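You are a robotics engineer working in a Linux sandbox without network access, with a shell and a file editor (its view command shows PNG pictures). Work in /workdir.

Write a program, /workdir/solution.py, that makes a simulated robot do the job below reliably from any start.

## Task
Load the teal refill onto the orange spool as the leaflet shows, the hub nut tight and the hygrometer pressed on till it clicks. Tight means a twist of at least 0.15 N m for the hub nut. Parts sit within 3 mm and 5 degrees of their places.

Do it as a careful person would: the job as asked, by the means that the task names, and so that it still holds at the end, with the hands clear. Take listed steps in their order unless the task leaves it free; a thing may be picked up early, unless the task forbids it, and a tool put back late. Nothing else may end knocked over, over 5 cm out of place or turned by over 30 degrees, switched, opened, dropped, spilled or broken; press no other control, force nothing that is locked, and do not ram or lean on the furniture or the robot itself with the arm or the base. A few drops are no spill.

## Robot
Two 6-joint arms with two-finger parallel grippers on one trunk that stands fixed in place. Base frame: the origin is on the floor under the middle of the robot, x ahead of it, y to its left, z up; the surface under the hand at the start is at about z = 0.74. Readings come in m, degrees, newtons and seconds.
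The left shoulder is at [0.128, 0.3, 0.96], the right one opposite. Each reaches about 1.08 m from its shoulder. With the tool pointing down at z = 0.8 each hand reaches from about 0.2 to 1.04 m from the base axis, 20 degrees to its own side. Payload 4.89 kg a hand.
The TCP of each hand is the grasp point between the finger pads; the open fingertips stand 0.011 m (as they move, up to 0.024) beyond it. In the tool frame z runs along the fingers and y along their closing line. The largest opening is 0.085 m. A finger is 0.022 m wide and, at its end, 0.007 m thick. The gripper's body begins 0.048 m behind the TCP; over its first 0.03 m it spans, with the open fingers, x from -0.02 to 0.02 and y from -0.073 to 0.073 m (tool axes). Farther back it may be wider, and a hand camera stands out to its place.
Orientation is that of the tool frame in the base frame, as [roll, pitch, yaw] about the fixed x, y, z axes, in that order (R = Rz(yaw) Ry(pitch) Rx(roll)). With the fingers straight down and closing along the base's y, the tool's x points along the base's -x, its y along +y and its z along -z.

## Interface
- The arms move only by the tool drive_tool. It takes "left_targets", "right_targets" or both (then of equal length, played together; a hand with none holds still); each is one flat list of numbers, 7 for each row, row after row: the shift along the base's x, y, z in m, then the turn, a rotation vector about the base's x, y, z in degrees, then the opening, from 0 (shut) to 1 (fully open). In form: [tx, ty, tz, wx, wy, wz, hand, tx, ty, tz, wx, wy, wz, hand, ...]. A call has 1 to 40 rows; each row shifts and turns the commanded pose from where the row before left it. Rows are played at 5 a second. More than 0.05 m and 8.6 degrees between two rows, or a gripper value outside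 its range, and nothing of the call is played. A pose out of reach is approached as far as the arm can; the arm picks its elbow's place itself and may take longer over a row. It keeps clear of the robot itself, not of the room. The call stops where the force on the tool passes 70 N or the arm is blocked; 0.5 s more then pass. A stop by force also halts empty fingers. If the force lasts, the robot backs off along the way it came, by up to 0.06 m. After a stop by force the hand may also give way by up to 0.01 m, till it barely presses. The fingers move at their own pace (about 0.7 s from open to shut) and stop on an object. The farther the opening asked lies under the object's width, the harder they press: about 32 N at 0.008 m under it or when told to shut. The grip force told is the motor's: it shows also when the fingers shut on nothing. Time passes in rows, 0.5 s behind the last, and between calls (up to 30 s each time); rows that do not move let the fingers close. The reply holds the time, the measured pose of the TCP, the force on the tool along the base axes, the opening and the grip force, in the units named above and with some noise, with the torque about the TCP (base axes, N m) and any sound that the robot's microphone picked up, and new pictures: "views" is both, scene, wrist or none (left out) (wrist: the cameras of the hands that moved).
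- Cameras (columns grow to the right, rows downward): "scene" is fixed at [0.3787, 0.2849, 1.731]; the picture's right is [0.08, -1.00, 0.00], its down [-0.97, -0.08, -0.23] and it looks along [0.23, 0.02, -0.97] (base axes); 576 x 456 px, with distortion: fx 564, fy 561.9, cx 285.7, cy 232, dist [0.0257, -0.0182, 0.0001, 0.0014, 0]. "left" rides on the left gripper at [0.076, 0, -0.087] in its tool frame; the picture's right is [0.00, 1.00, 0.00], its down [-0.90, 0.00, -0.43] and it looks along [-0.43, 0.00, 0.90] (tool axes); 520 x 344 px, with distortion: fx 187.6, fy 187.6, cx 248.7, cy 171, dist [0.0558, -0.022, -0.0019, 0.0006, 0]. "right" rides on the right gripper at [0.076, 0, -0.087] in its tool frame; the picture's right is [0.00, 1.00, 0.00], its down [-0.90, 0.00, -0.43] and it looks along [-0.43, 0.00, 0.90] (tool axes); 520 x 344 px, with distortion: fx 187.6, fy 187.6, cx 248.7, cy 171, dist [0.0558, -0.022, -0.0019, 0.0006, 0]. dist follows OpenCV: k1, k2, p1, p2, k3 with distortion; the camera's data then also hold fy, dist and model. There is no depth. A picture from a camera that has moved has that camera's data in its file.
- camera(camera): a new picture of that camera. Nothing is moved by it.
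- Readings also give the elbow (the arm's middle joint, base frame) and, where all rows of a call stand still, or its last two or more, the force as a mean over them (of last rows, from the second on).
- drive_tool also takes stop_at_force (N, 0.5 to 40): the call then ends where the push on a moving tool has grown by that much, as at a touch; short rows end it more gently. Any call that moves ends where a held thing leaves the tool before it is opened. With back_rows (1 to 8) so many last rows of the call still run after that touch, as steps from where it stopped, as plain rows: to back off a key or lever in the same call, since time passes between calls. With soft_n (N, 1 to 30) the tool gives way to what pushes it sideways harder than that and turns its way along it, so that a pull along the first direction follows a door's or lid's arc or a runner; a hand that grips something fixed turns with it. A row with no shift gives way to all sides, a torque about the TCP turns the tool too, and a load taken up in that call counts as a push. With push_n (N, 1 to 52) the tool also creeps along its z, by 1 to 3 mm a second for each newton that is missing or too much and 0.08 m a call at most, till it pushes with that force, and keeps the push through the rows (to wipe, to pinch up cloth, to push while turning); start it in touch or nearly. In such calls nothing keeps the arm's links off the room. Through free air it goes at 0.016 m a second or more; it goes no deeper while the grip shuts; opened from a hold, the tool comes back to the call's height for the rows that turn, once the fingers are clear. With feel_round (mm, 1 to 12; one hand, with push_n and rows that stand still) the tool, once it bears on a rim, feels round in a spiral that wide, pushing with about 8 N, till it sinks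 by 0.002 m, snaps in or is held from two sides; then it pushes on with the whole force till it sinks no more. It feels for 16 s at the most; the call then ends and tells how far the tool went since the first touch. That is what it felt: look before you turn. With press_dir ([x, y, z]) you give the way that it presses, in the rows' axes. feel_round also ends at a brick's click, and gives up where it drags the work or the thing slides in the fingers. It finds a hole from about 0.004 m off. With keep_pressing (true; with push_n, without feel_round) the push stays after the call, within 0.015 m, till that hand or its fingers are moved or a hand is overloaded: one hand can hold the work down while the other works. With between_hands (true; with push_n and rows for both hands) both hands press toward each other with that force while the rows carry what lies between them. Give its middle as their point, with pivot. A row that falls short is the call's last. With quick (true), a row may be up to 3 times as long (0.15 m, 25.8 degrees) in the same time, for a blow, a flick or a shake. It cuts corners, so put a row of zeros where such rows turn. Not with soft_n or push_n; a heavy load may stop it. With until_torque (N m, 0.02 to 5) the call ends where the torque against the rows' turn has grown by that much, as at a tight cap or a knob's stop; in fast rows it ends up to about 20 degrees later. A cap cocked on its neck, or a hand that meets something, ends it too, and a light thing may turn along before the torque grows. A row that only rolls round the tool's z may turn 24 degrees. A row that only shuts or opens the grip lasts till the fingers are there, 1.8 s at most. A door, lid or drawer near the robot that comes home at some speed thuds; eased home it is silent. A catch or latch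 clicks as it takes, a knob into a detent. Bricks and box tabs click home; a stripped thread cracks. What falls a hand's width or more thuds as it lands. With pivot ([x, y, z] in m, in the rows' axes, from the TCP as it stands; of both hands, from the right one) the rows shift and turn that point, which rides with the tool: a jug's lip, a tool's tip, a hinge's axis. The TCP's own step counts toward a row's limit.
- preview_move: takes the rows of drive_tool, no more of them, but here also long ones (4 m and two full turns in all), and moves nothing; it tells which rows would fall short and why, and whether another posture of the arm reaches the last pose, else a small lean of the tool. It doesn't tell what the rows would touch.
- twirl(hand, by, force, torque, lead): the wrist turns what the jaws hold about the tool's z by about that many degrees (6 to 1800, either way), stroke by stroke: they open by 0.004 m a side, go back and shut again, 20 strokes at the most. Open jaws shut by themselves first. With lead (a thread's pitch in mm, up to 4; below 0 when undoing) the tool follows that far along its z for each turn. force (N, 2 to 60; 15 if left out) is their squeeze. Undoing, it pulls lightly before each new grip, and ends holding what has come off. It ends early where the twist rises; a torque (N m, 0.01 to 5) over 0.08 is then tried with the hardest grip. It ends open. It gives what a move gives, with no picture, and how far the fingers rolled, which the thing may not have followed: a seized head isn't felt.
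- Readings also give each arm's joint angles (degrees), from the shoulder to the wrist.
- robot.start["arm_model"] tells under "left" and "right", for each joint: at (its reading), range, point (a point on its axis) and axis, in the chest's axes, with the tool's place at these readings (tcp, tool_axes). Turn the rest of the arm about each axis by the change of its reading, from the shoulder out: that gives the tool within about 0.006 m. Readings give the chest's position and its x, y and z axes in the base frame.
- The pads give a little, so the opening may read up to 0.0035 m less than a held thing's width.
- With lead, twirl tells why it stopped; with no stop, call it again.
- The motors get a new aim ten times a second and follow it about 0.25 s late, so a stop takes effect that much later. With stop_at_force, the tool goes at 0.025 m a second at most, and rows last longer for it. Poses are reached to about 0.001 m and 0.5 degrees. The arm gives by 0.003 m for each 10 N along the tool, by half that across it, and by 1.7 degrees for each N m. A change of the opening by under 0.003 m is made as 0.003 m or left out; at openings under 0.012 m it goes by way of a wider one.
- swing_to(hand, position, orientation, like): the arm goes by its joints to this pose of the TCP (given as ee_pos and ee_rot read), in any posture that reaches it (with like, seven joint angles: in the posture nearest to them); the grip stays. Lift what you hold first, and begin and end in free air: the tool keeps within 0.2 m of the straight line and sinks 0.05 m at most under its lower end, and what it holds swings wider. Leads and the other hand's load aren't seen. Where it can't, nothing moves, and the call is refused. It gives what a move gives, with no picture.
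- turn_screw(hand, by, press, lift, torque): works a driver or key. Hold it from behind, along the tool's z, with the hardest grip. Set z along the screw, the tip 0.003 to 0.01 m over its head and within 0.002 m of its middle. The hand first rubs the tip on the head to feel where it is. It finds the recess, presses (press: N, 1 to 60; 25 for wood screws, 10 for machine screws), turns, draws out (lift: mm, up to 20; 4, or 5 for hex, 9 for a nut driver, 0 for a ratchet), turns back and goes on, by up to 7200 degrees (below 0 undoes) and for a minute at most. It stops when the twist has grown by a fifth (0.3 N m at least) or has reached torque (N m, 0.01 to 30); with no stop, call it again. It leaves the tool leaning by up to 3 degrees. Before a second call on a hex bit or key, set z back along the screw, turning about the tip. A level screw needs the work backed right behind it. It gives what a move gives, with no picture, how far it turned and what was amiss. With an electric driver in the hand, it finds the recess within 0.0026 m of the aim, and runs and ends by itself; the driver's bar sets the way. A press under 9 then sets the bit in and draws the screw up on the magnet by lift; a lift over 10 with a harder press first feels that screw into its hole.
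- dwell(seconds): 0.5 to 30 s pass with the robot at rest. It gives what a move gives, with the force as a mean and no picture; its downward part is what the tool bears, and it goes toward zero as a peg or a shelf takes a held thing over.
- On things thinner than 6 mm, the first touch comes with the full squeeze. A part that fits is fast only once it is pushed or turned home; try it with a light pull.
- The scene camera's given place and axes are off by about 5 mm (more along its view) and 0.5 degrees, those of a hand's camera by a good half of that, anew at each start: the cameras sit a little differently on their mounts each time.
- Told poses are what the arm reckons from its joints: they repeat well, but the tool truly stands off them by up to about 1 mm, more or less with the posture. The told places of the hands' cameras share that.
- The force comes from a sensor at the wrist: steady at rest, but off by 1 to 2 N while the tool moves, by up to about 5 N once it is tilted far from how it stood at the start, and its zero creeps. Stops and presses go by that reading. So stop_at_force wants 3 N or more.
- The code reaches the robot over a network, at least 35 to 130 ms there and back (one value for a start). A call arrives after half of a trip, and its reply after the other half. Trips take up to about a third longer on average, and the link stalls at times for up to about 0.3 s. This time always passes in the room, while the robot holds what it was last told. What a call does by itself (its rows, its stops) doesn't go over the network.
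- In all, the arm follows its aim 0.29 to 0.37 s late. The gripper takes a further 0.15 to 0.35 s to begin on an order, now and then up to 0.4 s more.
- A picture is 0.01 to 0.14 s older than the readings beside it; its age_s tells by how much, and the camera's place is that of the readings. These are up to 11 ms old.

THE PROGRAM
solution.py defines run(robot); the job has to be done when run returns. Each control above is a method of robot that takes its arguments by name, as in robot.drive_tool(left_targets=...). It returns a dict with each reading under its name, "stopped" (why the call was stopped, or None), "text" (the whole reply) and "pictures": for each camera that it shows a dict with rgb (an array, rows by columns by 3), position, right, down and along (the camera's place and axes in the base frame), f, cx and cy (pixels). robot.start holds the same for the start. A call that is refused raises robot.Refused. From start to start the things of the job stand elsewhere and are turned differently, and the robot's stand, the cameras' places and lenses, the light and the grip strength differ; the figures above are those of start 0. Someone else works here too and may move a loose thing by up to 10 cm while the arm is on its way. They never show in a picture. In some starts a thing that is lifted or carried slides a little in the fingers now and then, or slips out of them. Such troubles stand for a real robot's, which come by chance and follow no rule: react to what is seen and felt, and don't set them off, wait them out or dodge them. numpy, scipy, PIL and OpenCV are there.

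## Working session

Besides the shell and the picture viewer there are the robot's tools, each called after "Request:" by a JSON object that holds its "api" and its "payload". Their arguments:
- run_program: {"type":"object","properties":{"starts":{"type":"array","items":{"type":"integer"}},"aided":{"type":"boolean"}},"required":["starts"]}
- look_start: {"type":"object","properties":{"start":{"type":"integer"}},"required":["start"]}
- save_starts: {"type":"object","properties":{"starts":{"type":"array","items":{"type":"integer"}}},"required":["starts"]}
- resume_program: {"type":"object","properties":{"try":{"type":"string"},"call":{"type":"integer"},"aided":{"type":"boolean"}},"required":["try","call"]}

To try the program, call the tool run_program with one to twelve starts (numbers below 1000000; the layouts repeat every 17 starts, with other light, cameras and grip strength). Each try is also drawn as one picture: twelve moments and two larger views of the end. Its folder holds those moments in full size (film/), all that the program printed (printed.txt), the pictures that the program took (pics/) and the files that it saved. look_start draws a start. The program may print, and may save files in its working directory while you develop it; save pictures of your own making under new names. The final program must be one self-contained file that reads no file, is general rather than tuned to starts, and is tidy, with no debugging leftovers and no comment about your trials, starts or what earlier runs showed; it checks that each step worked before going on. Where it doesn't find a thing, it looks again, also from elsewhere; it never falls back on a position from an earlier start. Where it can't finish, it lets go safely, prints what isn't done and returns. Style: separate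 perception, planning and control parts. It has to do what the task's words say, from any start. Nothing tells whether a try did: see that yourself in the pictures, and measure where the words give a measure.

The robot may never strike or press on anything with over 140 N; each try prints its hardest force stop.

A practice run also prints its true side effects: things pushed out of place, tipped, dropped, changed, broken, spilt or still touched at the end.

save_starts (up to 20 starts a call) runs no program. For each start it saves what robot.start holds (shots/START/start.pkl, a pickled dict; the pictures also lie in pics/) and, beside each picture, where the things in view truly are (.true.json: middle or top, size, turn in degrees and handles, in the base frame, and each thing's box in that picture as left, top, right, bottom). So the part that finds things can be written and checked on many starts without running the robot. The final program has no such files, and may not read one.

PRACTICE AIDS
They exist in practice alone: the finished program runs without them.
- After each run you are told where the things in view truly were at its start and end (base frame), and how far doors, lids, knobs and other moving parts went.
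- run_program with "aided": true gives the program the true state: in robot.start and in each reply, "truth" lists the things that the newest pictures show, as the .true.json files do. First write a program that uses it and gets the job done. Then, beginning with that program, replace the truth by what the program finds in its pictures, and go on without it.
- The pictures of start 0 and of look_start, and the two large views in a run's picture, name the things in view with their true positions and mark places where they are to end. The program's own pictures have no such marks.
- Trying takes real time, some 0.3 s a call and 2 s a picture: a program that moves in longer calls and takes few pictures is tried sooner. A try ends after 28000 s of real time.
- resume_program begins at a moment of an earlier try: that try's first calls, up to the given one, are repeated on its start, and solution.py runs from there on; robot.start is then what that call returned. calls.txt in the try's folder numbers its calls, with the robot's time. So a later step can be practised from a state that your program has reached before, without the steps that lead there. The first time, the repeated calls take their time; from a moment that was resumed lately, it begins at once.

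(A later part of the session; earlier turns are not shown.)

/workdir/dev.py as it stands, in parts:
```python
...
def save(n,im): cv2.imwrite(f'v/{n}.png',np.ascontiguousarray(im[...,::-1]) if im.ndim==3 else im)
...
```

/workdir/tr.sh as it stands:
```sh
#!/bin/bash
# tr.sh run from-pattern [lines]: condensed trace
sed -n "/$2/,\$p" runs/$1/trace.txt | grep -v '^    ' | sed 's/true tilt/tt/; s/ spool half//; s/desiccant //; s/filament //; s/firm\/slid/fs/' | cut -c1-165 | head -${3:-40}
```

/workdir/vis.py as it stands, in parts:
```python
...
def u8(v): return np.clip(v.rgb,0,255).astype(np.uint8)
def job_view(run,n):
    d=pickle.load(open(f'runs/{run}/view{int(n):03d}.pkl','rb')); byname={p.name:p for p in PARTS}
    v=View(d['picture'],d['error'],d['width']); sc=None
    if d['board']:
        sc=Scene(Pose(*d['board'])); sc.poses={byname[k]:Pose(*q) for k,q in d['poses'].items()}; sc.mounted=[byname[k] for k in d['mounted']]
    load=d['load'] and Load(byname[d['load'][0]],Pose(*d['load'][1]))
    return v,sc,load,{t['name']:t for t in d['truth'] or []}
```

```bash
cd /workdir && cat src/d_find.py
```

```text
# =============================================================================
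# Perception: finding the board and the parts
# =============================================================================

class Map:
    """A level grid over the work place, onto which views are drawn."""

    def __init__(self, x_range, y_range, step):
        self.step = step
        self.x, self.y = np.meshgrid(np.arange(*x_range, step), np.arange(*y_range, step), indexing="ij")

    def pixels(self, view, height):
        return view.project(np.stack([self.x, self.y, np.full_like(self.x, height)], -1))

    def draw(self, views, material, height):
        """How much the views show a material at this height, and where they show anything."""
        found, seen = np.zeros(self.x.shape), np.zeros(self.x.shape)
        for view in views:
            pixels = self.pixels(view, height)
            shown = view.shows(pixels)
            found += view.material_at(material, pixels) * shown
            seen += shown
        return found / np.maximum(seen, 1), np.minimum(seen, 1)

    def offsets(self, reach):
        count = int(np.ceil(reach / self.step))
        return np.mgrid[-count:count + 1, -count:count + 1] * self.step

    @staticmethod
    def mean(values, shown, stencil, unseen):
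        """Mean of the shown values under a stencil; it tends to unseen where little is shown."""
        stencil = (stencil / stencil.sum()).astype(np.float32)
        total, weight = (cv2.filter2D(a.astype(np.float32), -1, stencil, borderType=cv2.BORDER_CONSTANT)
                         for a in (values * shown, shown))
        return (total + 0.15 * unseen * (1 - weight)) / (weight + 0.15 * (1 - weight))

    def place(self, index, height):
        return np.array([self.x.flat[index], self.y.flat[index], height])

    def peaks(self, score, floor, count):
        top = score >= cv2.dilate(score.astype(np.float32), np.ones((7, 7), np.uint8)) - 1e-6
        indices = np.flatnonzero(top & (score > floor))
        return indices[np.argsort(-score.flat[indices])][:count]


def find_board(views):
    """Pose of the middle of the spool board's top, and how clearly it showed (0 to 1)."""
    grid = Map((0.15, 1.15), (-0.05, 0.90), 0.003)
    height = TABLE_Z + BOARD_THICKNESS
    wood, seen = np.zeros(grid.x.shape), np.zeros(grid.x.shape)
    for view in views:
        pixels = grid.pixels(view, height)
        rgb = view.colour_at(pixels)
        uncovered = 1 - np.maximum(likeness(ORANGE, rgb), likeness(TEAL, rgb))
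        shown = view.shows(pixels) * uncovered * (0.3 if view.tool is None else 1)
        wood += likeness(WOOD, rgb) * shown
        seen += shown
    wood, seen = wood / np.maximum(seen, 1e-6), np.minimum(seen / 0.3, 1)
    dx, dy = grid.offsets(0.26)
    best, clearest = None, 0.0
    for yaw in np.arange(-12.0, 12.1, 1.0):
        cos, sin, _ = heading(yaw)
        beyond = np.maximum(np.abs(dx * cos + dy * sin) - BOARD_SIZE[0] / 2,
                            np.abs(dy * cos - dx * sin) - BOARD_SIZE[1] / 2)
        score = (grid.mean(wood, seen, (beyond < 0) * np.where(beyond > -0.015, 1.0, 0.15), 0.0)
                 - grid.mean(wood, seen, (0 < beyond) & (beyond < 0.015), 0.5))
        if score.max() > clearest:
            best, clearest = upright(grid.place(score.argmax(), height), yaw), float(score.max())
    return best, clearest


RECOGNISED = 0.30
GLIMPSED = 0.20  # enough for a closer look


def lying_pod(centre, bearing):
    """The pod on its side, with its cap toward bearing."""
    return Pose(centre - heading(bearing) * POD.height / 2, turn(Z * bearing) @ turn(Y * 90))


def spot(views, part, grid, level, allowed, count):
    """Likely poses of a part that rests at this level, the likeliest first."""
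    dx, dy = grid.offsets(max(part.radius, part.height / 2) + 0.016)

    def contrast(drawn, inside):
        gap = ndimage.distance_transform_edt(~inside) * grid.step
        around = grid.mean(*drawn, (0.004 < gap) & (gap < 0.013), 0.3)
        return np.maximum(grid.mean(*drawn, inside, 0.0) - 0.6 * around, 0.0)

    radius = np.hypot(dx, dy)
    scores = [contrast(grid.draw(views, material, level + height), (inner <= radius) & (radius <= outer))
              for material, height, inner, outer in part.signs]
    score = np.prod(scores, 0) ** (1 / len(scores)) * allowed
    poses = [upright(grid.place(index, level)) for index in grid.peaks(score, 0.15, count)]
    if part is POD:
        slots, white = (grid.draw(views, material, level + 0.02) for material in (SLOTS, WHITE))
        white = white[0] * (1 - slots[0]), white[1]
        bearings, scores = np.arange(0, 360, 15), []
        for cos, sin, _ in heading(bearings):
            along, within = dx * cos + dy * sin + POD.height / 2, np.abs(dy * cos - dx * sin) < 0.012
            band, cap = (within & (tube.low < along) & (along < tube.high) for tube in POD.tubes[2:])
            scores.append(np.sqrt(contrast(slots, band) * contrast(white, cap)) * allowed)
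        poses += [lying_pod(grid.place(index, level + POD.radius), bearings[np.argmax(scores, 0).flat[index]])
                  for index in grid.peaks(np.max(scores, 0), 0.15, count)]
    return poses


def agreement(views, part, pose, others):
    """How well the colours inside a part's outline suit it (0 to 1), by its worst material or its bore too."""
    centre, size = part.centre(pose), np.hypot(part.radius, part.height / 2)
    bore = min(tube.inner for tube in part.tubes)
    samples = []
    for view in views:
        sheet = np.mgrid[-1:1:31j, -1:1:31j].reshape(2, -1).T * size
        points = centre + sheet @ turn(swing(Z, centre - view.camera.p))[:, :2].T
        _, material, owner = cast_rays(view.camera.p, unit(points - view.camera.p), [(part, pose), *others])
        pixels = view.project(points)[None]
        shown = view.shows(pixels)[0]
        seen, through = shown & (owner == 0), shown & (owner < 0) & (np.linalg.norm(sheet, axis=1) < 0.85 * bore)
        if through.any():
            samples.append((AIR, 1 - view.material_at(part.tubes[0].material, pixels[:, through])[0]))
        samples += [(stuff, view.material_at(stuff, pixels[:, seen & (material == stuff)], plausibility)[0])
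                    for stuff in set(material[seen])]
    by_material = [np.concatenate([v for s, v in samples if s == stuff]) for stuff in {s for s, _ in samples}]
    means = [values.mean() for values in by_material if len(values) >= 15]
    return float(np.sqrt(np.mean(means) * min(means))) if means else 0.0


def turned_to_pattern(views, part, pose):
    """The pose turned about its axis so that holes, straps or display lie where the views show them."""
    if not part.pattern:
        return pose
    material, radius, height, repeats = part.pattern
    angles = np.arange(360.0)
    ring = pose.apply(radius * np.array([0.92, 1.0, 1.08])[:, None, None] * heading(angles) + Z * height)
    gaps, seen = np.zeros(360 // repeats), np.full(360 // repeats, 1e-6)
    for view in views:
        pixels = view.project(ring)
        shown = view.shows(pixels)
        gaps += ((1 - view.material_at(material, pixels)) * shown).reshape(-1, len(gaps)).sum(0)
        seen += shown.reshape(-1, len(gaps)).sum(0)
    profile = np.maximum(gaps / seen - np.median(gaps / seen), 0.0) ** 2
    phase = np.angle(profile @ np.exp(1j * np.radians(repeats * angles[:len(gaps)])), deg=True) / repeats
    return pose.turned(pose.axis * phase)


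def scored_fit(views, part, belief, others, keep_turn=False):
    """A fit whose quality also counts the colours within the outline."""
    def turned(pose):
        return pose if keep_turn else turned_to_pattern(views, part, pose)

    rough = fit_part(views, part, belief, others, (6, 4), turned(belief.pose))
    fit = fit_part(views, part, belief, others, (3, 2, 1.5), turned(rough.pose))
    evidence = min(1.0, fit.count / 40)
    quality = evidence * fit.quality * agreement(views, part, fit.pose, others) ** 0.7
    return Fit(turned(fit.pose) if part is REFILL else fit.pose, quality, fit.count)


def on_ground(scene, part, pose, margin=0.005):
    """The pose made level and set on the board, or on the table if its middle is beyond the board by margin."""
    centre = part.centre(pose)
    ground = float(scene.ground(centre, margin))
    if part is POD and pose.tilt > 45:
        bearing = np.degrees(np.arctan2(pose.axis[1], pose.axis[0]))
        return lying_pod(np.array([centre[0], centre[1], ground + POD.radius]), bearing)
    return upright([centre[0], centre[1], ground], pose.yaw)


def examine(views, part, guess, scene, thorough=True):
    """The best fit near a guess: resting level if that suits the pictures, else aslant."""
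    others = scene.bodies(part)
    levels = {pose.p[2]: pose for pose in (on_ground(scene, part, guess, margin) for margin in (0.0, 0.02))}
    best = max((scored_fit(views, part, resting(pose), others) for pose in levels.values()), key=lambda fit: fit.quality)
    level = best.pose
    if not thorough or (part is POD and level.tilt < 45 and recognised(best)):
        return best
    starts = [best.pose if best.quality > RECOGNISED else guess, guess]
    if best.quality < 0.6:
        centre = part.centre(guess)
        slant = np.degrees(np.arcsin(min(0.45, 0.012 / part.radius)))
        starts += [guess.turned(slant * way, centre) for way in heading(np.arange(0, 360, 60))]
    aslant = max((scored_fit(views, part, loose(start), others) for start in starts), key=lambda fit: fit.quality)
    sunk = TABLE_Z - part.lowest(aslant.pose) > 0.005
    differs = (angle_between(aslant.pose.axis, level.axis) > 2.5
               or abs(part.centre(aslant.pose)[2] - part.centre(level)[2]) > 0.004)
    return aslant if differs and not sunk and aslant.quality > best.quality + 0.05 else best


def find_part(views, part, scene, near=None):
    """The best fit of a part on or around the board, or within 0.16 m of near; None if there is none."""
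    middle, reach = (scene.board.p, 0.42) if near is None else (near, 0.24)
    grid = Map(middle[0] + np.array([-reach, reach]), middle[1] + np.array([-reach, reach]), 0.003)
    points = np.stack([grid.x, grid.y, np.full_like(grid.x, TABLE_Z)], -1)
    allowed = ((scene.behind_board(points) < 0.06) & (grid.y < scene.wall + 0.02)
               & (np.hypot(grid.x - middle[0], grid.y - middle[1]) < reach - (0.0 if near is None else 0.08)))
    if part is LOWER and UPPER in scene.poses:
        allowed &= np.linalg.norm(points - scene.poses[UPPER].p, axis=-1) > UPPER.radius
    guesses = spot(views, part, grid, scene.board.p[2], allowed, 3)
    ranked = sorted(guesses, key=lambda guess: -examine(views, part, guess, scene, thorough=False).quality)[:2]
    if UPPER in scene.mounted and not part.members:
        on_spool = np.linalg.norm(points - scene.poses[LOWER].p, axis=-1) < UPPER.radius
        ranked += spot(views, part, grid, scene.poses[UPPER].p[2] + 0.015, on_spool, 1)
    fits = [examine(views, part, guess, scene) for guess in ranked]
    for fit in fits:
        fit.quality *= 1 - 0.6 * ramp(scene.behind_board(part.centre(fit.pose)), 0.02, 0.05)
    trace_fits(part, fits)  #DEV
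    return max(fits, key=lambda fit: fit.quality, default=None)


def recognised(fit, quality=RECOGNISED):
    return fit is not None and fit.quality > quality


def still_there(view, part, pose, others):
    """Whether a view agrees with a pose, or shows too little of the part to deny it."""
    fit = fit_part([view], part, Belief(pose, (0.001,) * 3, (0.5, 0.5, 1.0)), others, (2, 1.5))
    colours = max(agreement([view], part, fit.pose, others), 0.3)
    return fit.count < 30 or fit.quality * colours ** 0.7 > 0.5 * RECOGNISED


def calibrate(views, pose, scene):
    """The camera's mounting error and the lower half's fit, from views of it all around."""
    error, others = np.zeros(6), scene.bodies(LOWER)
    for view in views:
        view.correct(error)
    fit = fit_part(views, LOWER, loose(pose), others, (9, 7, 5, 4, 3, 2, 1.5), mount_error=error)
    if fit.pose.tilt < 2.0:
        fit = fit_part(views, LOWER, resting(on_ground(scene, LOWER, fit.pose)), others, (3, 2, 1.5, 1.5),
                       start=fit.pose, mount_error=error)
    return error, fit


def slot_match(view, feet, axes):
    """How well the pod's pattern of slots suits a view (0 to 1), for many poses at once."""
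    angles, heights = (a.ravel() for a in np.meshgrid(np.arange(-60, 61, 7.5), np.arange(0.002, POD.height, 0.002)))
    side = unit(np.cross(axes, view.camera.p - feet))
    frames = np.stack([np.cross(side, axes), side, axes], 1)
    pixels = view.project(feet[:, None] + (SLOT_RADIUS * heading(angles) + np.outer(heights, Z)) @ frames)
    rgb, shown = view.colour_at(pixels), view.shows(pixels)
    warmth = np.log((rgb[..., 0] + 8) / (rgb[..., 2] + 8))
    warmth = (warmth - (warmth * shown).sum(1, keepdims=True) / (shown.sum(1, keepdims=True) + 1e-6)) * shown
    rows = ramp(-np.abs(heights[:, None] - SLOT_ROWS).min(1), -0.0069, -0.0039)
    basis = np.c_[rows[:, None] * (heading(SLOT_COUNT * angles) + Z), np.ones_like(rows)]
    normal = np.tensordot(shown, basis[:, :, None] * basis[:, None], 1) + 1e-3 * np.eye(4)
    moments = warmth @ basis
    weights = np.linalg.solve(normal, moments[..., None])[..., 0]
    explained = (weights * moments).sum(1) / ((warmth ** 2).sum(1) + 1.0)
    return explained * (weights[:, 2] > 0) * ramp(shown.mean(1), 0.3, 0.6)


def slid_pod(view, pose, pads):
    """The pod's best pose by its slots, among slides (in mm) and swings between the pads."""
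    closing = view.tool.R[:, 1]
    ways = 0.001 * np.array([pose.axis, np.cross(closing, pose.axis)])

    def feet_and_axes(changes):
        swings = Rotation.from_rotvec(np.outer(changes[:, 2], closing), degrees=True)
        return pads + swings.apply(pose.p - pads + changes[:, :2] @ ways), swings.apply(pose.axis)

    changes = np.mgrid[-15:16:3, -9:10:3, -33:34:3].reshape(3, -1).T
    scores = slot_match(view, *feet_and_axes(changes))
    for step, kept in ((1.2, 6), (0.6, 3), (0.3, 1)):
        nearby = step * np.mgrid[-2:3, -2:3, -2:3].reshape(3, -1).T
        changes = (changes[np.argsort(-scores)[:kept], None] + nearby).reshape(-1, 3)
        scores = slot_match(view, *feet_and_axes(changes))
    best = changes[scores.argmax()]
    return Fit(pose.shifted(best[:2] @ ways).turned(best[2] * closing, pads), float(scores.max()), len(changes))


def fit_held(view, part, grip, others):
    """The fit of a held part: as expected if that suits the picture, else slid and swung in the fingers."""
    def fit(pose, shift, tilt):
        return scored_fit([view], part, Belief(pose, shift, tilt, axes), others, keep_turn=True)

    axes = view.tool.R
    pads = view.tool.apply(Z * (fingertip_reach(part.grip_width) - 0.005))
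    firm = fit(view.tool @ grip, (0.002, 0.0004, 0.0002), (0.3, 0.3, 0.3))
    if part is POD:
        firm.quality = float(slot_match(view, firm.pose.p[None], firm.pose.axis[None])[0])
        slid = slid_pod(view, firm.pose, pads)
    else:
        starts = [firm.pose]
        if firm.quality < 0.55:
            swings = [angle * axes[:, 1] for angle in (-15, 0, 15)]
            swings += [angle * axes[:, 0] for angle in (-15, 15) if part.grip_radius]
            starts += [firm.pose.turned(vector, pads).shifted(-Z * slide) for vector in swings for slide in (0, 0.007)]
        spreads = ((0.008,) * 3, (12.0, 15.0, 15.0)) if part.grip_radius else ((0.008, 0.001, 0.008), (2.0, 15.0, 2.0))
        slid = max((fit(start, *spreads) for start in starts), key=lambda fit: fit.quality)
    trace_fits(part, [firm, slid])  #DEV
    differs = (angle_between(slid.pose.axis, firm.pose.axis) > 1.5
               or np.linalg.norm(part.centre(slid.pose) - part.centre(firm.pose)) > 0.0015)
    return slid if differs and slid.quality > 1.25 * firm.quality else firm


def fit_seated(views, part, scene):
    """The fit of a part that is thought to be on or just over its seat."""
    tilt = 3.0 if part.radius > 0.04 else 0.3
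    belief = Belief(scene.poses[part], (0.003, 0.003, 0.004), (tilt, tilt, 3.0))
    return scored_fit(views, part, belief, scene.bodies(part))


def follow_spool(views, scene):
    """Bring the spool and what is mounted on it to where the views show it. Returns whether they do."""
    whole, pose = scene.spool
    fit = scored_fit(views, whole, resting(pose), scene.bodies(whole))
    if not recognised(fit) or not still_there(views[-1], whole, fit.pose, scene.bodies(whole)):
        views = views[-1:]
        fit = find_part(views, whole, scene, near=pose.p)
    trace_fits(whole, [fit])  #DEV
    if not recognised(fit):
        return False
    scene.move_spool(on_ground(scene, whole, fit.pose))
    for part in scene.mounted:
        pose = scene.poses[part]
        rise = fit.pose.p[2] - scene.poses[LOWER].p[2]
        belief = Belief(pose.shifted(Z * rise), (0.001, 0.001, 0.0001), (0.01, 0.01, 1.0))
        single = fit_part(views, part, belief, scene.bodies(part), (4, 2.5, 1.5))
        if single.count >= 30 and single.quality > RECOGNISED:
            scene.poses[part] = upright([*single.pose.p[:2], pose.p[2]], single.pose.yaw)
    return True
```

View /workdir/runs/018_start51/film.png

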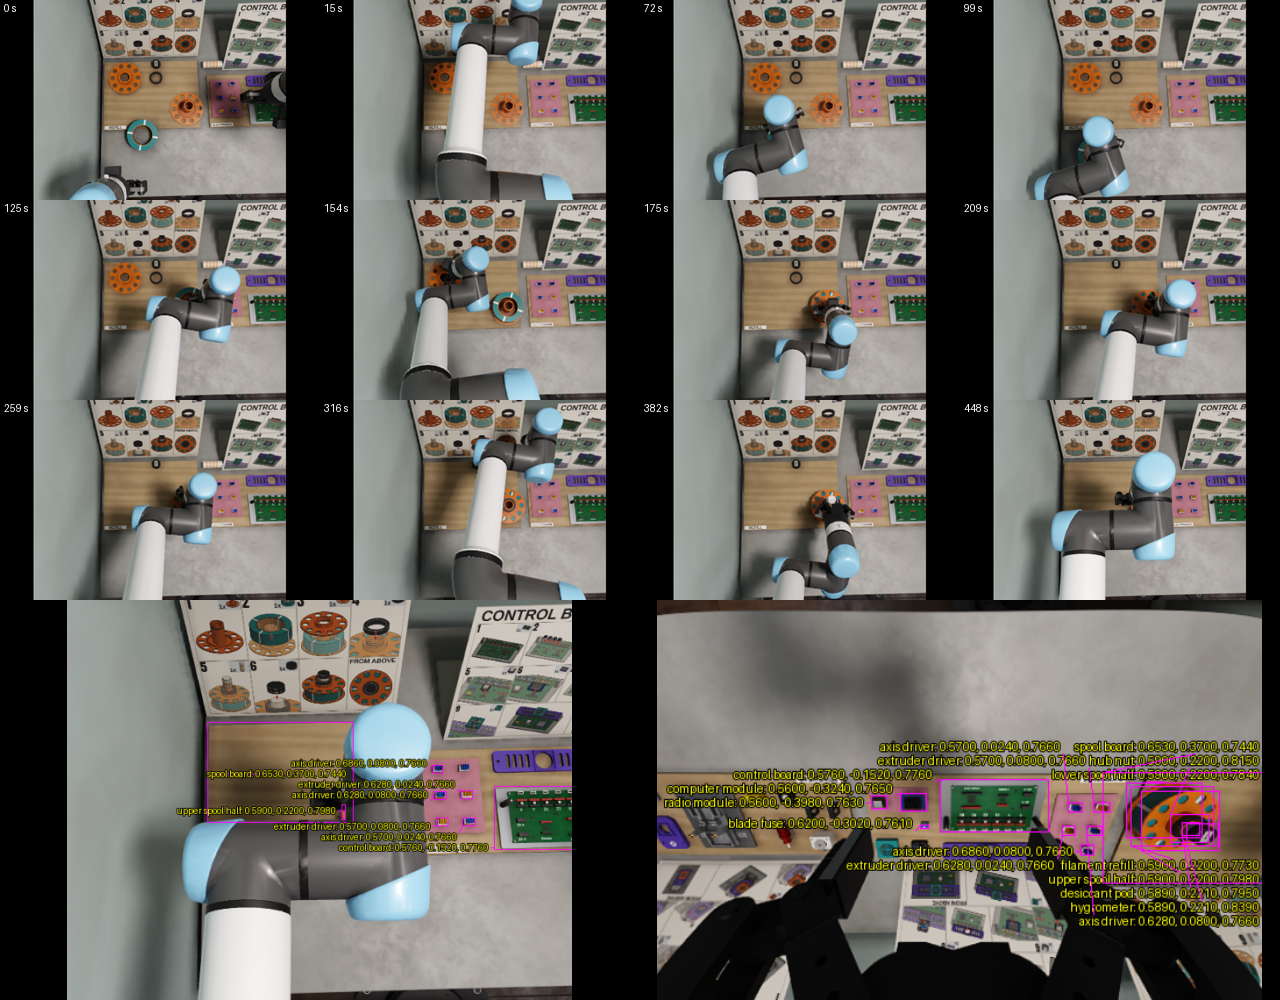

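```bash
cd /workdir; for r in runs/018_*; do echo $r; grep -E '^stroke' $r/trace.txt | tr '\n' '|'; echo; grep -E 'heard' $r/trace.txt | cut -c1-200; done
```

```text
runs/018_start51
stroke -268 False T0.00 z 6.3 6.3 |stroke -270 False T0.02 z 3.8 3.8 |stroke -270 False T0.02 z 1.1 1.1 |stroke -98 True T0.12 z 0.2 0.2 |stroke -4 True T0.40 z 0.3 0.3 |
    432.9 l [0.5915, 0.22, 0.8562] y-2 l0.2 F [-1.2, 0.7, 24.2] T 0.01 w 0.0389 42.8 {'stop_at_force': 24.0} heard: snap
runs/018_start54
stroke -268 False T0.01 z 6.1 6.2 |stroke -270 False T0.03 z 3.5 3.6 |stroke -269 False T0.01 z 1.1 1.1 |stroke -103 True T0.12 z 0.1 0.1 |stroke -9 False T0.34 z 0.0 0.0 |
    362.1 l [0.4277, 0.2205, 0.8531] y-0 l0.6 F [-3.2, 1.7, 22.7] T 0.02 w 0.0388 33.4 {'stop_at_force': 24.0} heard: snap
runs/018_start56
stroke -272 False T0.01 z 6.1 6.3 |stroke -269 False T0.05 z 3.6 3.7 |stroke -270 False T0.02 z 1.1 1.1 |stroke -98 True T0.12 z -0.0 0.1 |stroke -6 True T0.40 z 0.0 0.1 |
    363.8 l [0.5307, 0.292, 0.8575] y-7 l0.4 F [0.3, 0.8, 2.0] T 0.01 w 0.0389 42.7 {'stop_at_force': 24.0} heard: snap TOUCH
runs/018_start57
stroke -271 False T0.01 z 6.0 6.1 |stroke -271 False T0.07 z 3.7 3.7 |stroke -270 False T0.02 z 1.2 1.2 |stroke -98 True T0.12 z 0.5 0.5 |stroke -9 False T0.31 z -1.2 0.4 |
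    366.9 l [0.5076, 0.3357, 0.857] y-4 l0.4 F [0.0, 0.3, 1.6] T -0.02 w 0.0389 30.6 {'stop_at_force': 24.0} heard: snap TOUCH
runs/018_start60
stroke -273 False T0.02 z 6.0 6.3 |stroke -269 False T0.05 z 3.5 3.7 |stroke -270 False T0.03 z 1.1 1.1 |stroke -100 True T0.12 z -0.2 0.1 |stroke -9 False T0.38 z -1.1 0.0 |
    368.7 l [0.5271, 0.3339, 0.8526] y4 l0.5 F [0.1, -0.5, 20.2] T -0.01 w 0.0387 30.6 {'stop_at_force': 24.0} heard: snap
runs/018_start62
stroke -273 False T0.02 z 5.7 5.9 |stroke -269 False T0.03 z 3.5 3.5 |stroke -270 False T0.04 z 1.0 1.0 |stroke -97 True T0.12 z -0.0 0.0 |stroke -8 False T0.32 z -2.1 0.0 |
    387.6 l [0.4935, 0.2582, 0.8531] y4 l1.1 F [-0.9, 1.1, 20.2] T 0.03 w 0.0389 24.6 {'stop_at_force': 24.0} heard: snap
runs/018_start64
stroke -273 False T0.01 z 6.0 6.0 |stroke -270 False T0.03 z 3.3 3.4 |stroke -270 False T0.02 z 0.8 0.8 |stroke -95 True T0.12 z -0.0 0.0 |stroke -6 True T0.40 z -1.6 0.0 |
    408.3 l [0.5397, 0.2544, 0.8709] y0 l0.3 F [-0.4, -0.6, 4.1] T 0.04 w 0.0 13.1 {'stop_at_force': 33.599999999999994} heard: snap TOUCH
runs/018_start67
stroke -273 False T0.03 z 5.3 5.6 |stroke -270 False T0.01 z 3.1 3.1 |stroke -270 False T0.07 z 0.4 0.5 |stroke -97 True T0.12 z -0.7 0.0 |stroke -4 True T0.40 z -0.0 0.0 |
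    369.8 l [0.5898, 0.2434, 0.8558] y-6 l0.6 F [-2.0, 0.6, 24.1] T 0.0 w 0.0389 40.6 {'stop_at_force': 24.0} heard: snap
```

```bash
cd /workdir && cat vis.py; ls v | head -50; grep -l "left the tool" runs/*/trace.txt; for r in runs/01[3-8]_*; do echo "$r: $(cat $r/printed.txt | tr '\n' '|' | cut -c1-200)"; done
```

```text
from lib import *
from dev import *
def load(run,n): return pickle.load(open(f'runs/{run}/{n}.pkl','rb'))
def tpose(part,t):
    return upright([t['centre'][0],t['centre'][1],t['centre'][2]-part.height/2],t['yaw'])
def tr(r): return {t['name']:t for t in r['truth']}
def draw(view,part,pose,others=(),size=420,cover=True):
    e=visible_edges(view,part,pose,others); px=view.project(e.points)
    c=view.project(part.centre(pose)); rad=max(part.radius,part.height/2)*1.45/view.pixel_size(part.centre(pose))
    k=size/(2*rad); M=np.array([[-k,0,size/2+k*c[0]],[0,-k,size/2+k*c[1]]])
    im=np.clip(view.rgb/255,0,1)**0.7*255
    if cover: im[...,2]+=view.covered*40
    im=cv2.warpAffine(np.clip(im,0,255).astype(np.uint8),M,(size,size),flags=cv2.INTER_CUBIC)
    if len(px):
        off,st=measure_edges(view,e,2)
        for p,o,s in zip(px,off,st):
            q=M@np.append(p,1); cv2.circle(im,(int(round(q[0])),int(round(q[1]))),1,(0,255,0) if abs(o)<0.7 and s>0.5 else (255,0,0),-1)
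    return im
import glob
def survey(i):
    o=pickle.load(open(glob.glob(f'runs/01[12]_start{i}/survey.pkl')[0],'rb')); T={}
    for r in o: T.update(tr(r))
    return [View(r['pictures']['left'],None,0.085) for r in o[:4]],[View(r['pictures']['scene']) for r in o[4:]],T
def u8(v): return np.clip(v.rgb,0,255).astype(np.uint8)
def job_view(run,n):
    d=pickle.load(open(f'runs/{run}/view{int(n):03d}.pkl','rb')); byname={p.name:p for p in PARTS}
    v=View(d['picture'],d['error'],d['width']); sc=None
    if d['board']:
        sc=Scene(Pose(*d['board'])); sc.poses={byname[k]:Pose(*q) for k,q in d['poses'].items()}; sc.mounted=[byname[k] for k in d['mounted']]
    load=d['load'] and Load(byname[d['load'][0]],Pose(*d['load'][1]))
    return v,sc,load,{t['name']:t for t in d['truth'] or []}
a.png
a.txt
b.png
b.txt
m0.png
m1.png
m2.png
mounts.pkl
o1
o2
s0.png
x.png
y.png
runs/015_start14/trace.txt
runs/013_start35: mount the filament refill: the filament refill cannot be put there as it is held|mount the filament refill: the filament refill cannot be put there as it is held|mount the upper spool half: the upper 
runs/014_start35: 0.81 False [0.4828 0.1873 0.8111] [ 0.9 -0.7 -2.5] [([0.482, 0.237, 0.784], 0), ([0.483, 0.237, 0.782], 1)]|0.807 False [0.4834 0.1861 0.8069] [-0.1 -0.5 -2.1] [([0.482, 0.237, 0.784], 0), ([0.483, 0.
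runs/015_start0: mount the desiccant pod: the desiccant pod is out of reach|mount the desiccant pod: the desiccant pod is out of reach|mount the desiccant pod: the desiccant pod is out of reach|mount the desiccant pod
runs/015_start14: mount the filament refill: stopped in row 7 (left hand): the held thing left the tool; the commanded pose is now the measured one|mount the upper spool half: stopped in row 8 (left hand): the held thi
runs/015_start4: mount the upper spool half: the upper spool half has moved|The spool is loaded.|
runs/016_start34: mount the filament refill: the filament refill has moved|could not mount the hygrometer|Not done: hygrometer|
runs/016_start36: The spool is loaded.|
runs/016_start41: The spool is loaded.|
runs/016_start42: mount the desiccant pod: the desiccant pod cannot be put there as it is held|mount the desiccant pod: the desiccant pod cannot be put there as it is held|The spool is loaded.|
runs/016_start44: The spool is loaded.|
runs/016_start46: The spool is loaded.|
runs/016_start49: The spool is loaded.|
runs/016_start50: mount the desiccant pod: the desiccant pod did not go down to its seat|mount the desiccant pod: the desiccant pod did not go down to its seat|mount the desiccant pod: the desiccant pod did not go down
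runs/017_start36: grip [-0.5  0.   0.9] [ 0.01 -0.05  0.02] 0.0552|0 0.3 12.8 -0.17|1 1.4 11.1 -0.21|2 2.5 11.0 -0.19|3 3.4 11.0 -0.14|4 4.3 10.9 -0.14|5 5.7 11.4 -0.07|6 6.6 10.6 -0.03|7 7.6 10.9 -0.02|8 8.6 10.5 -0.0
runs/018_start51: mount the filament refill: the filament refill has moved|The spool is loaded.|
runs/018_start54: The spool is loaded.|
runs/018_start56: The spool is loaded.|
runs/018_start57: The spool is loaded.|
runs/018_start60: The spool is loaded.|
runs/018_start62: The spool is loaded.|
runs/018_start64: The spool is loaded.|
runs/018_start67: The spool is loaded.|
```

```bash
cd /workdir && tail -22 runs/018_start64/trace.txt | cut -c1-190; grep -n "held hygro" -A8 runs/018_start64/trace.txt | cut -c1-190 | head -30
```

```text
release [0.5379 0.2541 0.857 ] y1 l0 o0.059 c0.00
    361.2 l [0.5376, 0.2545, 0.871] y1 l0.4 F [-0.4, 0.6, 0.0] T 0.02 w 0.0389 22.3 
    363.6 l [0.5386, 0.2544, 0.8613] y1 l0.5 F [-0.1, -0.3, 1.0] T 0.03 w 0.0389 23.3 {'stop_at_force': 8.0} TOUCH
lower 4.3 
    381.0 l [0.5392, 0.2541, 0.858] y1 l0.3 F [-4.7, 0.3, 8.9] T 0.02 w 0.0389 22.6 {'push_n': 8.0, 'feel_round': 4} the left tool went since the first touch: [0.0004, 0.0, -0.0033]
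lower 1.0 
    384.6 l [0.5406, 0.2542, 0.8499] y1 l0.3 F [-2.3, -0.8, 17.7] T 0.04 w 0.0389 22.8 {'stop_at_force': 24.0}
    385.6 l [0.5398, 0.2544, 0.8503] y1 l0.2 F [0.4, -0.1, 3.6] T 0.04 w 0.0389 22.7 
    387.2 l [0.5397, 0.2545, 0.849] y1 l0.6 F [0.2, -0.1, -0.1] T 0.03 w 0.0588 0.1 
    389.6 l [0.5397, 0.2548, 0.8788] y1 l0.6 F [-0.5, -0.4, -0.6] T 0.0 w 0.0588 0.0 {'stop_at_force': 10.0}
    392.6 l [0.5661, 0.267, 0.9268] y25 l0.2 F [-0.2, 0.1, -0.5] T 0.0 w 0.0848 0.1 
    395.8 l [0.5661, 0.2432, 0.9274] y-25 l0.0 F [-0.1, 0.2, 0.0] T 0.01 w 0.0848 0.1 
[43] seated hygrometer q0.77 n154 c[0.5384 0.2545 0.8405] tilt 0.0 yaw -90 vs exp [0.2 0.9 1.6] 0.0
    399.4 l [0.5662, 0.2432, 0.9274] y-25 l0.0 F [-0.3, 0.2, 0.1] T 0.01 w 0.0 16.8 
    401.8 l [0.5379, 0.254, 0.885] y0 l0.3 F [-0.1, -0.4, 0.3] T 0.03 w 0.0 16.5 
    404.2 l [0.5387, 0.2546, 0.8722] y0 l0.3 F [-0.6, -0.4, 1.4] T 0.03 w 0.0 17.5 {'stop_at_force': 4.0} TOUCH
    408.3 l [0.5397, 0.2544, 0.8709] y0 l0.3 F [-0.4, -0.6, 4.1] T 0.04 w 0.0 13.1 {'stop_at_force': 33.599999999999994} heard: snap TOUCH
    410.3 l [0.5376, 0.2543, 0.9024] y0 l0.2 F [-0.2, -0.4, -0.8] T 0.01 w 0.0 17.0 
    413.5 l [0.5653, 0.267, 0.9263] y25 l0.2 F [-0.9, -0.8, -0.4] T 0.03 w 0.0851 0.1 
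    416.8 l [0.5655, 0.2408, 0.9274] y-25 l0.0 F [-0.4, 0.3, -0.1] T 0.01 w 0.0851 0.1 
[45] seated hygrometer q0.76 n156 c[0.5391 0.2541 0.8395] tilt 0.0 yaw -90 vs exp [0.5 0.6 0.6] 0.0
    420.5 l [0.5266, 0.2702, 1.0498] y-1 l0.1 F [0.6, -0.1, -0.5] T 0.02 w 0.0851 0.0 
151:[40] held hygrometer q0.71 n112 c[0.5375 0.305  0.8835] tilt 0.4 yaw -89 vs exp [0.6 0.7 0. ] 0.0 firm/slid 0.71/0.78
152-[40] spool lower spool half q0.49 n313 c[0.5389 0.2543 0.7845] tilt 0.0 yaw 1
153-release [0.5379 0.254  0.857 ] y1 l0 o0.059 c0.00
154-    358.0 l [0.5377, 0.2545, 0.8709] y1 l0.4 F [-0.5, 0.4, 0.1] T 0.02 w 0.0389 23.5 
155:[41] held hygrometer q0.69 n106 c[0.5386 0.255  0.853 ] tilt 0.2 yaw -89 vs exp [ 0.1  0.1 -0. ] 0.1 firm/slid 0.69/0.73
156-[41] spool lower spool half q0.56 n636 c[0.5388 0.2548 0.7845] tilt 0.0 yaw 1
157-release [0.5379 0.2541 0.857 ] y1 l0 o0.059 c0.00
158-    361.2 l [0.5376, 0.2545, 0.871] y1 l0.4 F [-0.4, 0.6, 0.0] T 0.02 w 0.0389 22.3 
159-    363.6 l [0.5386, 0.2544, 0.8613] y1 l0.5 F [-0.1, -0.3, 1.0] T 0.03 w 0.0389 23.3 {'stop_at_force': 8.0} TOUCH
160-lower 4.3 
161-    381.0 l [0.5392, 0.2541, 0.858] y1 l0.3 F [-4.7, 0.3, 8.9] T 0.02 w 0.0389 22.6 {'push_n': 8.0, 'feel_round': 4} the left tool went since the first touch: [0.0004, 0.0, -0.0033]
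162-lower 1.0 
163-    384.6 l [0.5406, 0.2542, 0.8499] y1 l0.3 F [-2.3, -0.8, 17.7] T 0.04 w 0.0389 22.8 {'stop_at_force': 24.0}
```

```bash
cd /workdir && cat dev.py | head -40; cat > t30.py <<'E'
from vis import *
ims=[]
for run,n in (('018_start54',3),('018_start54',4),('018_start60',3)):
    v,sc,ld,T=job_view(run,n)
    ims.append(cv2.resize(u8(v)[:200],None,fx=2.4,fy=2.4,interpolation=cv2.INTER_CUBIC))
from PIL import Image
im=np.array(Image.open('start0/pics/000_scene.png').convert('RGB'))
c=cv2.resize(im[:130,140:360],None,fx=5.5,fy=5.5,interpolation=cv2.INTER_CUBIC)
Image.fromarray(c).save('v/x.png')
E
python t30.py
```

```text
import pickle,cv2,numpy as np,json
def start(i): return pickle.load(open(f'shots/{i}/start.pkl','rb'))
def truths(i):
    t={}
    for c in ['scene','left','right']:
        for th in json.load(open(f'shots/{i}/pics/000_{c}.true.json'))['things']: t[th['name']]=th
    return t
def proj(pic,P):
    R=np.array([pic['right'],pic['down'],pic['along']],float); U,_,V=np.linalg.svd(R); R=U@V
    q=(np.asarray(P)-pic['position'])@R.T
    x=q[...,0]/q[...,2]; y=q[...,1]/q[...,2]; k1,k2,p1,p2,k3=pic['dist']; r2=x*x+y*y
    s=1+r2*(k1+r2*(k2+r2*k3))
    return np.stack([pic['f']*(x*s+2*p1*x*y+p2*(r2+2*x*x))+pic['cx'],pic['fy']*(y*s+p1*(r2+2*y*y)+2*p2*x*y)+pic['cy']],-1)
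def top(pic,z,x0,x1,y0,y1,res):
    X,Y=np.meshgrid(np.arange(x1,x0,-res),np.arange(y1,y0,-res),indexing='ij')
    uv=proj(pic,np.stack([X,Y,X*0+z],-1)).astype(np.float32)
    return cv2.remap(pic['rgb'],uv[...,0],uv[...,1],cv2.INTER_CUBIC)
def up(i,f): return cv2.resize(i,None,fx=f,fy=f,interpolation=cv2.INTER_CUBIC)
def save(n,im): cv2.imwrite(f'v/{n}.png',np.ascontiguousarray(im[...,::-1]) if im.ndim==3 else im)
def tile(ims,c):
    ims=list(ims)
    while len(ims)%c: ims.append(ims[0]*0)
    return np.vstack([np.hstack(ims[i:i+c]) for i in range(0,len(ims),c)])
```

View /workdir/v/x.png

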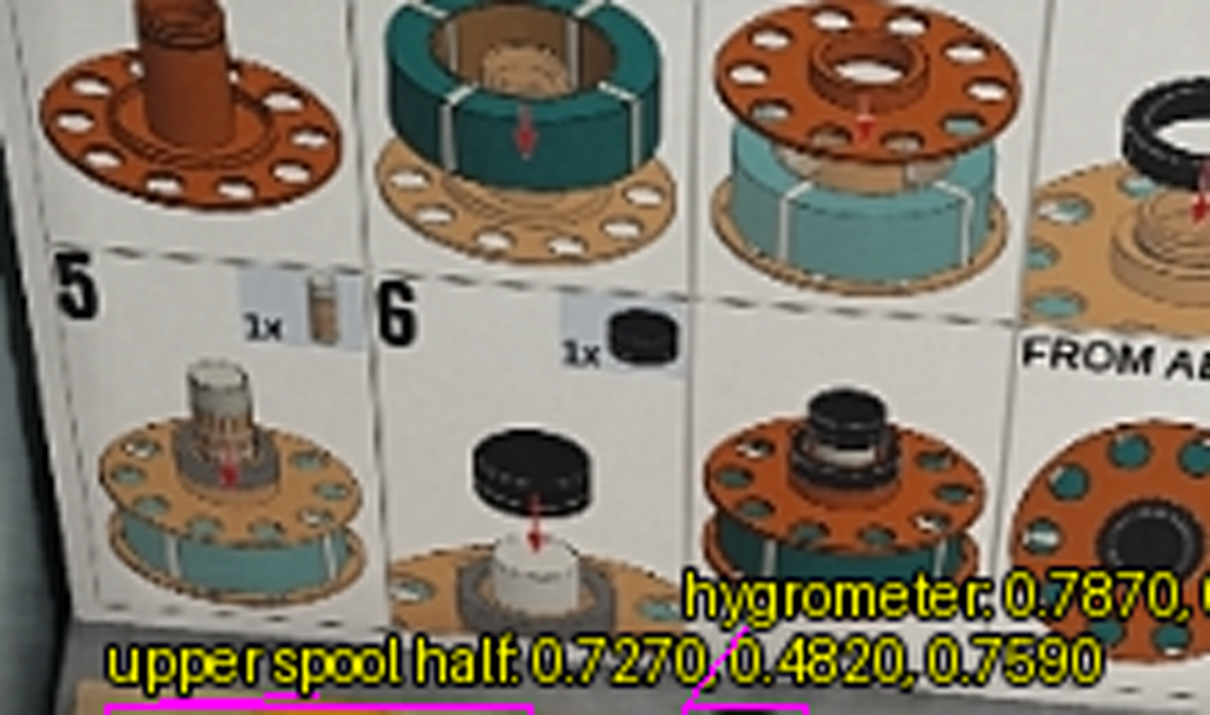

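```bash
cd /workdir && cat runs/015_start14/printed.txt | cut -c1-200; grep -n -B4 -A8 "left the tool" runs/015_start14/trace.txt | cut -c1-170 | head -80; ./tr.sh 016_start42 "locate desiccant" 24
```

```text
mount the filament refill: stopped in row 7 (left hand): the held thing left the tool; the commanded pose is now the measured one
mount the upper spool half: stopped in row 8 (left hand): the held thing left the tool; the commanded pose is now the measured one
mount the upper spool half: the spool had moved
mount the upper spool half: stopped in row 8 (left hand): the held thing left the tool; the commanded pose is now the measured one
The spool is loaded.
38-grasp [0.448  0.5349 0.7975] y-5 l0 o0.047 c0.00
39-    125.4 l [0.4473, 0.5355, 0.8422] y-5 l0.3 F [0.1, -0.6, 0.5] T 0.03 w 0.0472 0.1 
40-    128.6 l [0.4493, 0.5345, 0.7975] y-5 l0.4 F [-0.3, -0.2, 0.4] T 0.03 w 0.0472 0.1 {'stop_at_force': 4.0}
41-    130.2 l [0.4491, 0.5344, 0.7975] y-5 l0.3 F [-0.7, -0.2, 0.2] T 0.07 w 0.0236 22.3 
42:    132.0 l [0.4493, 0.5343, 0.8181] y-5 l0.3 F [-0.2, 0.1, 0.1] T 0.01 w 0.0 17.4  stopped in row 7 (left hand): the held thing left the tool; the commanded pose is n
43-    133.3 l [0.4494, 0.5344, 0.8181] y-5 l0.3 F [-0.3, -0.1, 0.1] T 0.01 w 0.006 0.0 
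44-    138.1 l [0.4494, 0.5341, 0.9001] y-5 l0.3 F [-0.4, 0.1, 0.3] T 0.01 w 0.006 0.1 {'stop_at_force': 15.0}
45-    141.6 l [0.4784, 0.5427, 0.8892] y-25 l0.1 F [-0.4, -0.2, 0.2] T 0.01 w 0.0853 0.1 
46-    144.5 l [0.4765, 0.5403, 0.889] y25 l0.1 F [-0.2, 0.2, 0.2] T 0.02 w 0.0853 0.0 
47-[18] locate filament refill q0.53 n665 c[0.4545 0.5844 0.7693] tilt 0.0 yaw -26 | ERR [0.5 0.4 0.3] true tilt 0 yaw -116.0
48-grasp [0.4577 0.534  0.7975] y4 l0 o0.047 c0.00
49-    151.3 l [0.4578, 0.534, 0.8423] y4 l0.1 F [0.1, -0.1, 0.5] T 0.01 w 0.0472 0.0 
50-    154.5 l [0.4581, 0.534, 0.7975] y4 l0.1 F [-0.2, -0.4, 0.5] T 0.03 w 0.0472 0.1 {'stop_at_force': 4.0}
--
76-    196.1 l [0.6466, 0.5736, 0.783] y82 l15.2 F [-1.1, 0.0, -0.6] T -0.02 w 0.078 0.0 {'stop_at_force': 4.0}
77-    198.6 l [0.6474, 0.5741, 0.783] y82 l15.2 F [-1.3, -0.2, -0.2] T -0.02 w 0.054 22.3 
78-    200.6 l [0.6471, 0.5741, 0.8026] y82 l15.2 F [-1.0, 0.1, -1.4] T -0.01 w 0.054 22.7 
79-release [0.4541 0.3662 0.8216] y16 l15 o0.074 c0.03
80:    202.9 l [0.5847, 0.5461, 0.8884] y64 l13.2 F [-0.3, 0.0, -0.1] T 0.02 w 0.0 16.3  heard: thud stopped in row 8 (left hand): the held thing left the tool; the comma
81-    204.4 l [0.5848, 0.5462, 0.8884] y64 l13.3 F [-0.4, 0.4, -0.5] T 0.02 w 0.006 0.0 
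82-    205.7 l [0.5848, 0.5461, 0.9002] y64 l13.3 F [-0.6, 0.3, -0.3] T -0.01 w 0.006 0.1 {'stop_at_force': 15.0}
83-    209.7 l [0.5771, 0.5149, 0.8793] y25 l0.3 F [0.3, -0.2, -0.2] T 0.03 w 0.0853 0.0 
84-    212.7 l [0.5945, 0.5137, 0.879] y-25 l0.3 F [-0.2, -0.1, 0.7] T 0.03 w 0.0853 0.2 
85-[28] locate upper spool half q0.02 n687 c[0.5817 0.5529 0.7595] tilt 0.0 yaw -55 | ERR [-40.3 -11.1   0.5] true tilt 0 yaw -101.0
86-[28] near upper spool half q0.60 n321 c[0.6228 0.5645 0.7597] tilt 0.0 yaw 7 | ERR [0.8 0.5 0.7] true tilt 0 yaw -101.0
87-    219.0 l [0.6082, 0.5116, 0.8804] y-25 l0.3 F [-0.2, 0.1, -0.1] T 0.02 w 0.0853 0.0 
88-    222.0 l [0.5977, 0.5175, 0.8799] y25 l0.2 F [0.1, 0.1, 0.6] T 0.03 w 0.0853 0.0 
--
111-[37] held upper spool half q0.79 n373 c[0.4584 0.3662 0.838 ] tilt 0.3 yaw -47 vs exp [-0.1  0.   0. ] 0.1 firm/slid 0.79/0.79 | ERR [-0.6  0.2  0. ] true tilt 1 yaw 
112-[37] spool lower spool half q0.51 n351 c[0.4577 0.3669 0.7845] tilt 0.0 yaw -11 | ERR [-0.3 -0.1  0.5] true tilt 0 yaw 25.0
113-release [0.4566 0.3664 0.828 ] y-6 l12 o0.074 c0.00
114-    263.9 l [0.4566, 0.366, 0.8684] y-5 l11.5 F [0.5, 0.6, -0.2] T 0.01 w 0.0532 21.1 
115:    266.2 l [0.4569, 0.3668, 0.8407] y-6 l11.7 F [0.3, 1.5, 1.4] T 0.03 w 0.0384 22.3 {'stop_at_force': 8.0} stopped in row 8 (left hand): the held thing left the too
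116-    268.2 l [0.4568, 0.3664, 0.841] y-6 l11.7 F [0.7, 0.0, 0.3] T 0.02 w 0.0444 0.0 
117-    272.0 l [0.4564, 0.3665, 0.8991] y-6 l11.7 F [-0.1, 0.4, 0.2] T 0.01 w 0.0444 0.0 {'stop_at_force': 15.0}
118-    274.9 l [0.4852, 0.3536, 0.8892] y-25 l0.1 F [0.0, -0.2, 0.6] T 0.03 w 0.0853 0.0 
119-    277.8 l [0.4852, 0.3799, 0.8893] y25 l0.1 F [0.5, -0.1, 0.3] T 0.02 w 0.0853 0.0 
120-[39] seated upper spool half q0.37 n101 c[0.4559 0.3842 0.7636] tilt 2.2 yaw -9 vs exp [ -4.4   2.7 -34.9] 2.2 | ERR [ -5.1   2.2 -34.4] true tilt 0 yaw -148.0
121-    284.6 l [0.4831, 0.3968, 0.8833] y25 l0.1 F [0.2, 0.5, 0.3] T 0.02 w 0.0853 0.0 
122-    287.5 l [0.4831, 0.3716, 0.8833] y-25 l0.2 F [0.2, 0.4, 0.6] T 0.03 w 0.0853 0.1 
123-[41] locate upper spool half q0.67 n510 c[0.4607 0.3825 0.7981] tilt 0.9 yaw -4 | ERR [-0.3  0.5  0.1] true tilt 0 yaw -148.0
[31] locate pod q0.82 n228 c[0.793  0.0979 0.7553] tilt 90.0 yaw -89 | ERR [ 2.  -0.1 -1.7] tt 88 yaw 0.0
grasp [0.7914 0.0521 0.7693] y-85 l46 o0.054 c8.54
grasp [0.7902 0.1119 0.7701] y-89 l10 o0.044 c0.52
release [0.6723 0.3887 0.7801] y-60 l0 o0.050 c0.14
[33] held pod q0.60 n115 c[0.6785 0.3791 0.7928] tilt 88.9 yaw -56 vs exp [-1.3  2.1  3.4] 1.4 fs 0.42/0.60 | ERR [-0.5  1.1  1.8] tt 88 yaw 29.0
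release 
release 
release [0.6736 0.3862 0.777 ] y-59 l1 o0.050 c0.00
[34] held pod q0.00 n10 c[0.6794 0.3766 0.7896] tilt 89.7 yaw -55 vs exp [0. 0. 0.] 0.0 fs 0.00/0.00 | ERR [-0.6  1.6  1.6] tt 89 yaw 30.0
release [0.6736 0.3862 0.777 ] y-59 l1 o0.050 c0.00
[36] locate pod q0.87 n258 c[0.6749 0.3728 0.7643] tilt 90.0 yaw -60 | ERR [-0.1 -0.2  0.3] tt 90 yaw 31.0
grasp [0.6981 0.3333 0.7785] y-60 l45 o0.054 c0.60
release [0.5743 0.2447 0.8398] y-5 l45 o0.050 c0.01
[38] held pod q0.48 n153 c[0.5931 0.2942 0.8997] tilt 0.4 yaw -5 vs exp [-1.1  0.2 -1.1] 0.1 fs 0.48/0.57 | ERR [ 1.1  0.2 -0.3] tt 1 yaw 86.0
[38] spool lower q0.56 n323 c[0.5911 0.2441 0.7845] tilt 0.0 yaw 10 | ERR [1.1 0.1 0.5] tt 0 yaw -98.0
release [0.5775 0.2451 0.8409] y-5 l45 o0.050 c0.00
[39] held pod q0.60 n154 c[0.5922 0.2433 0.8716] tilt 0.4 yaw -5 vs exp [0.1 0.1 0.1] 0.1 fs 0.60/0.70 | ERR [1.2 0.3 0.6] tt 0 yaw 86.0
[39] spool lower q0.60 n656 c[0.5916 0.244  0.7845] tilt 0.0 yaw 10 | ERR [1.6 0.  0.5] tt 0 yaw -98.0
release [0.5779 0.2449 0.8408] y-4 l45 o0.050 c0.00
lower 4.8 
lower 4.8 
[41] seated pod q0.69 n57 c[0.5901 0.2431 0.7946] tilt 0.0 yaw -4 vs exp [-0.5 -0.8 -0.4] 0.0 | ERR [ 0.1  0.1 -0.4] tt 0 yaw 87.0
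[43] locate hygrometer q0.86 n183 c[0.7067 0.2437 0.7569] tilt 0.0 yaw 18 | ERR [ 0.7 -0.3 -0.1] tt 0 yaw -163.0
grasp [0.7067 0.2437 0.7746] y8 l0 o0.063 c0.01
```

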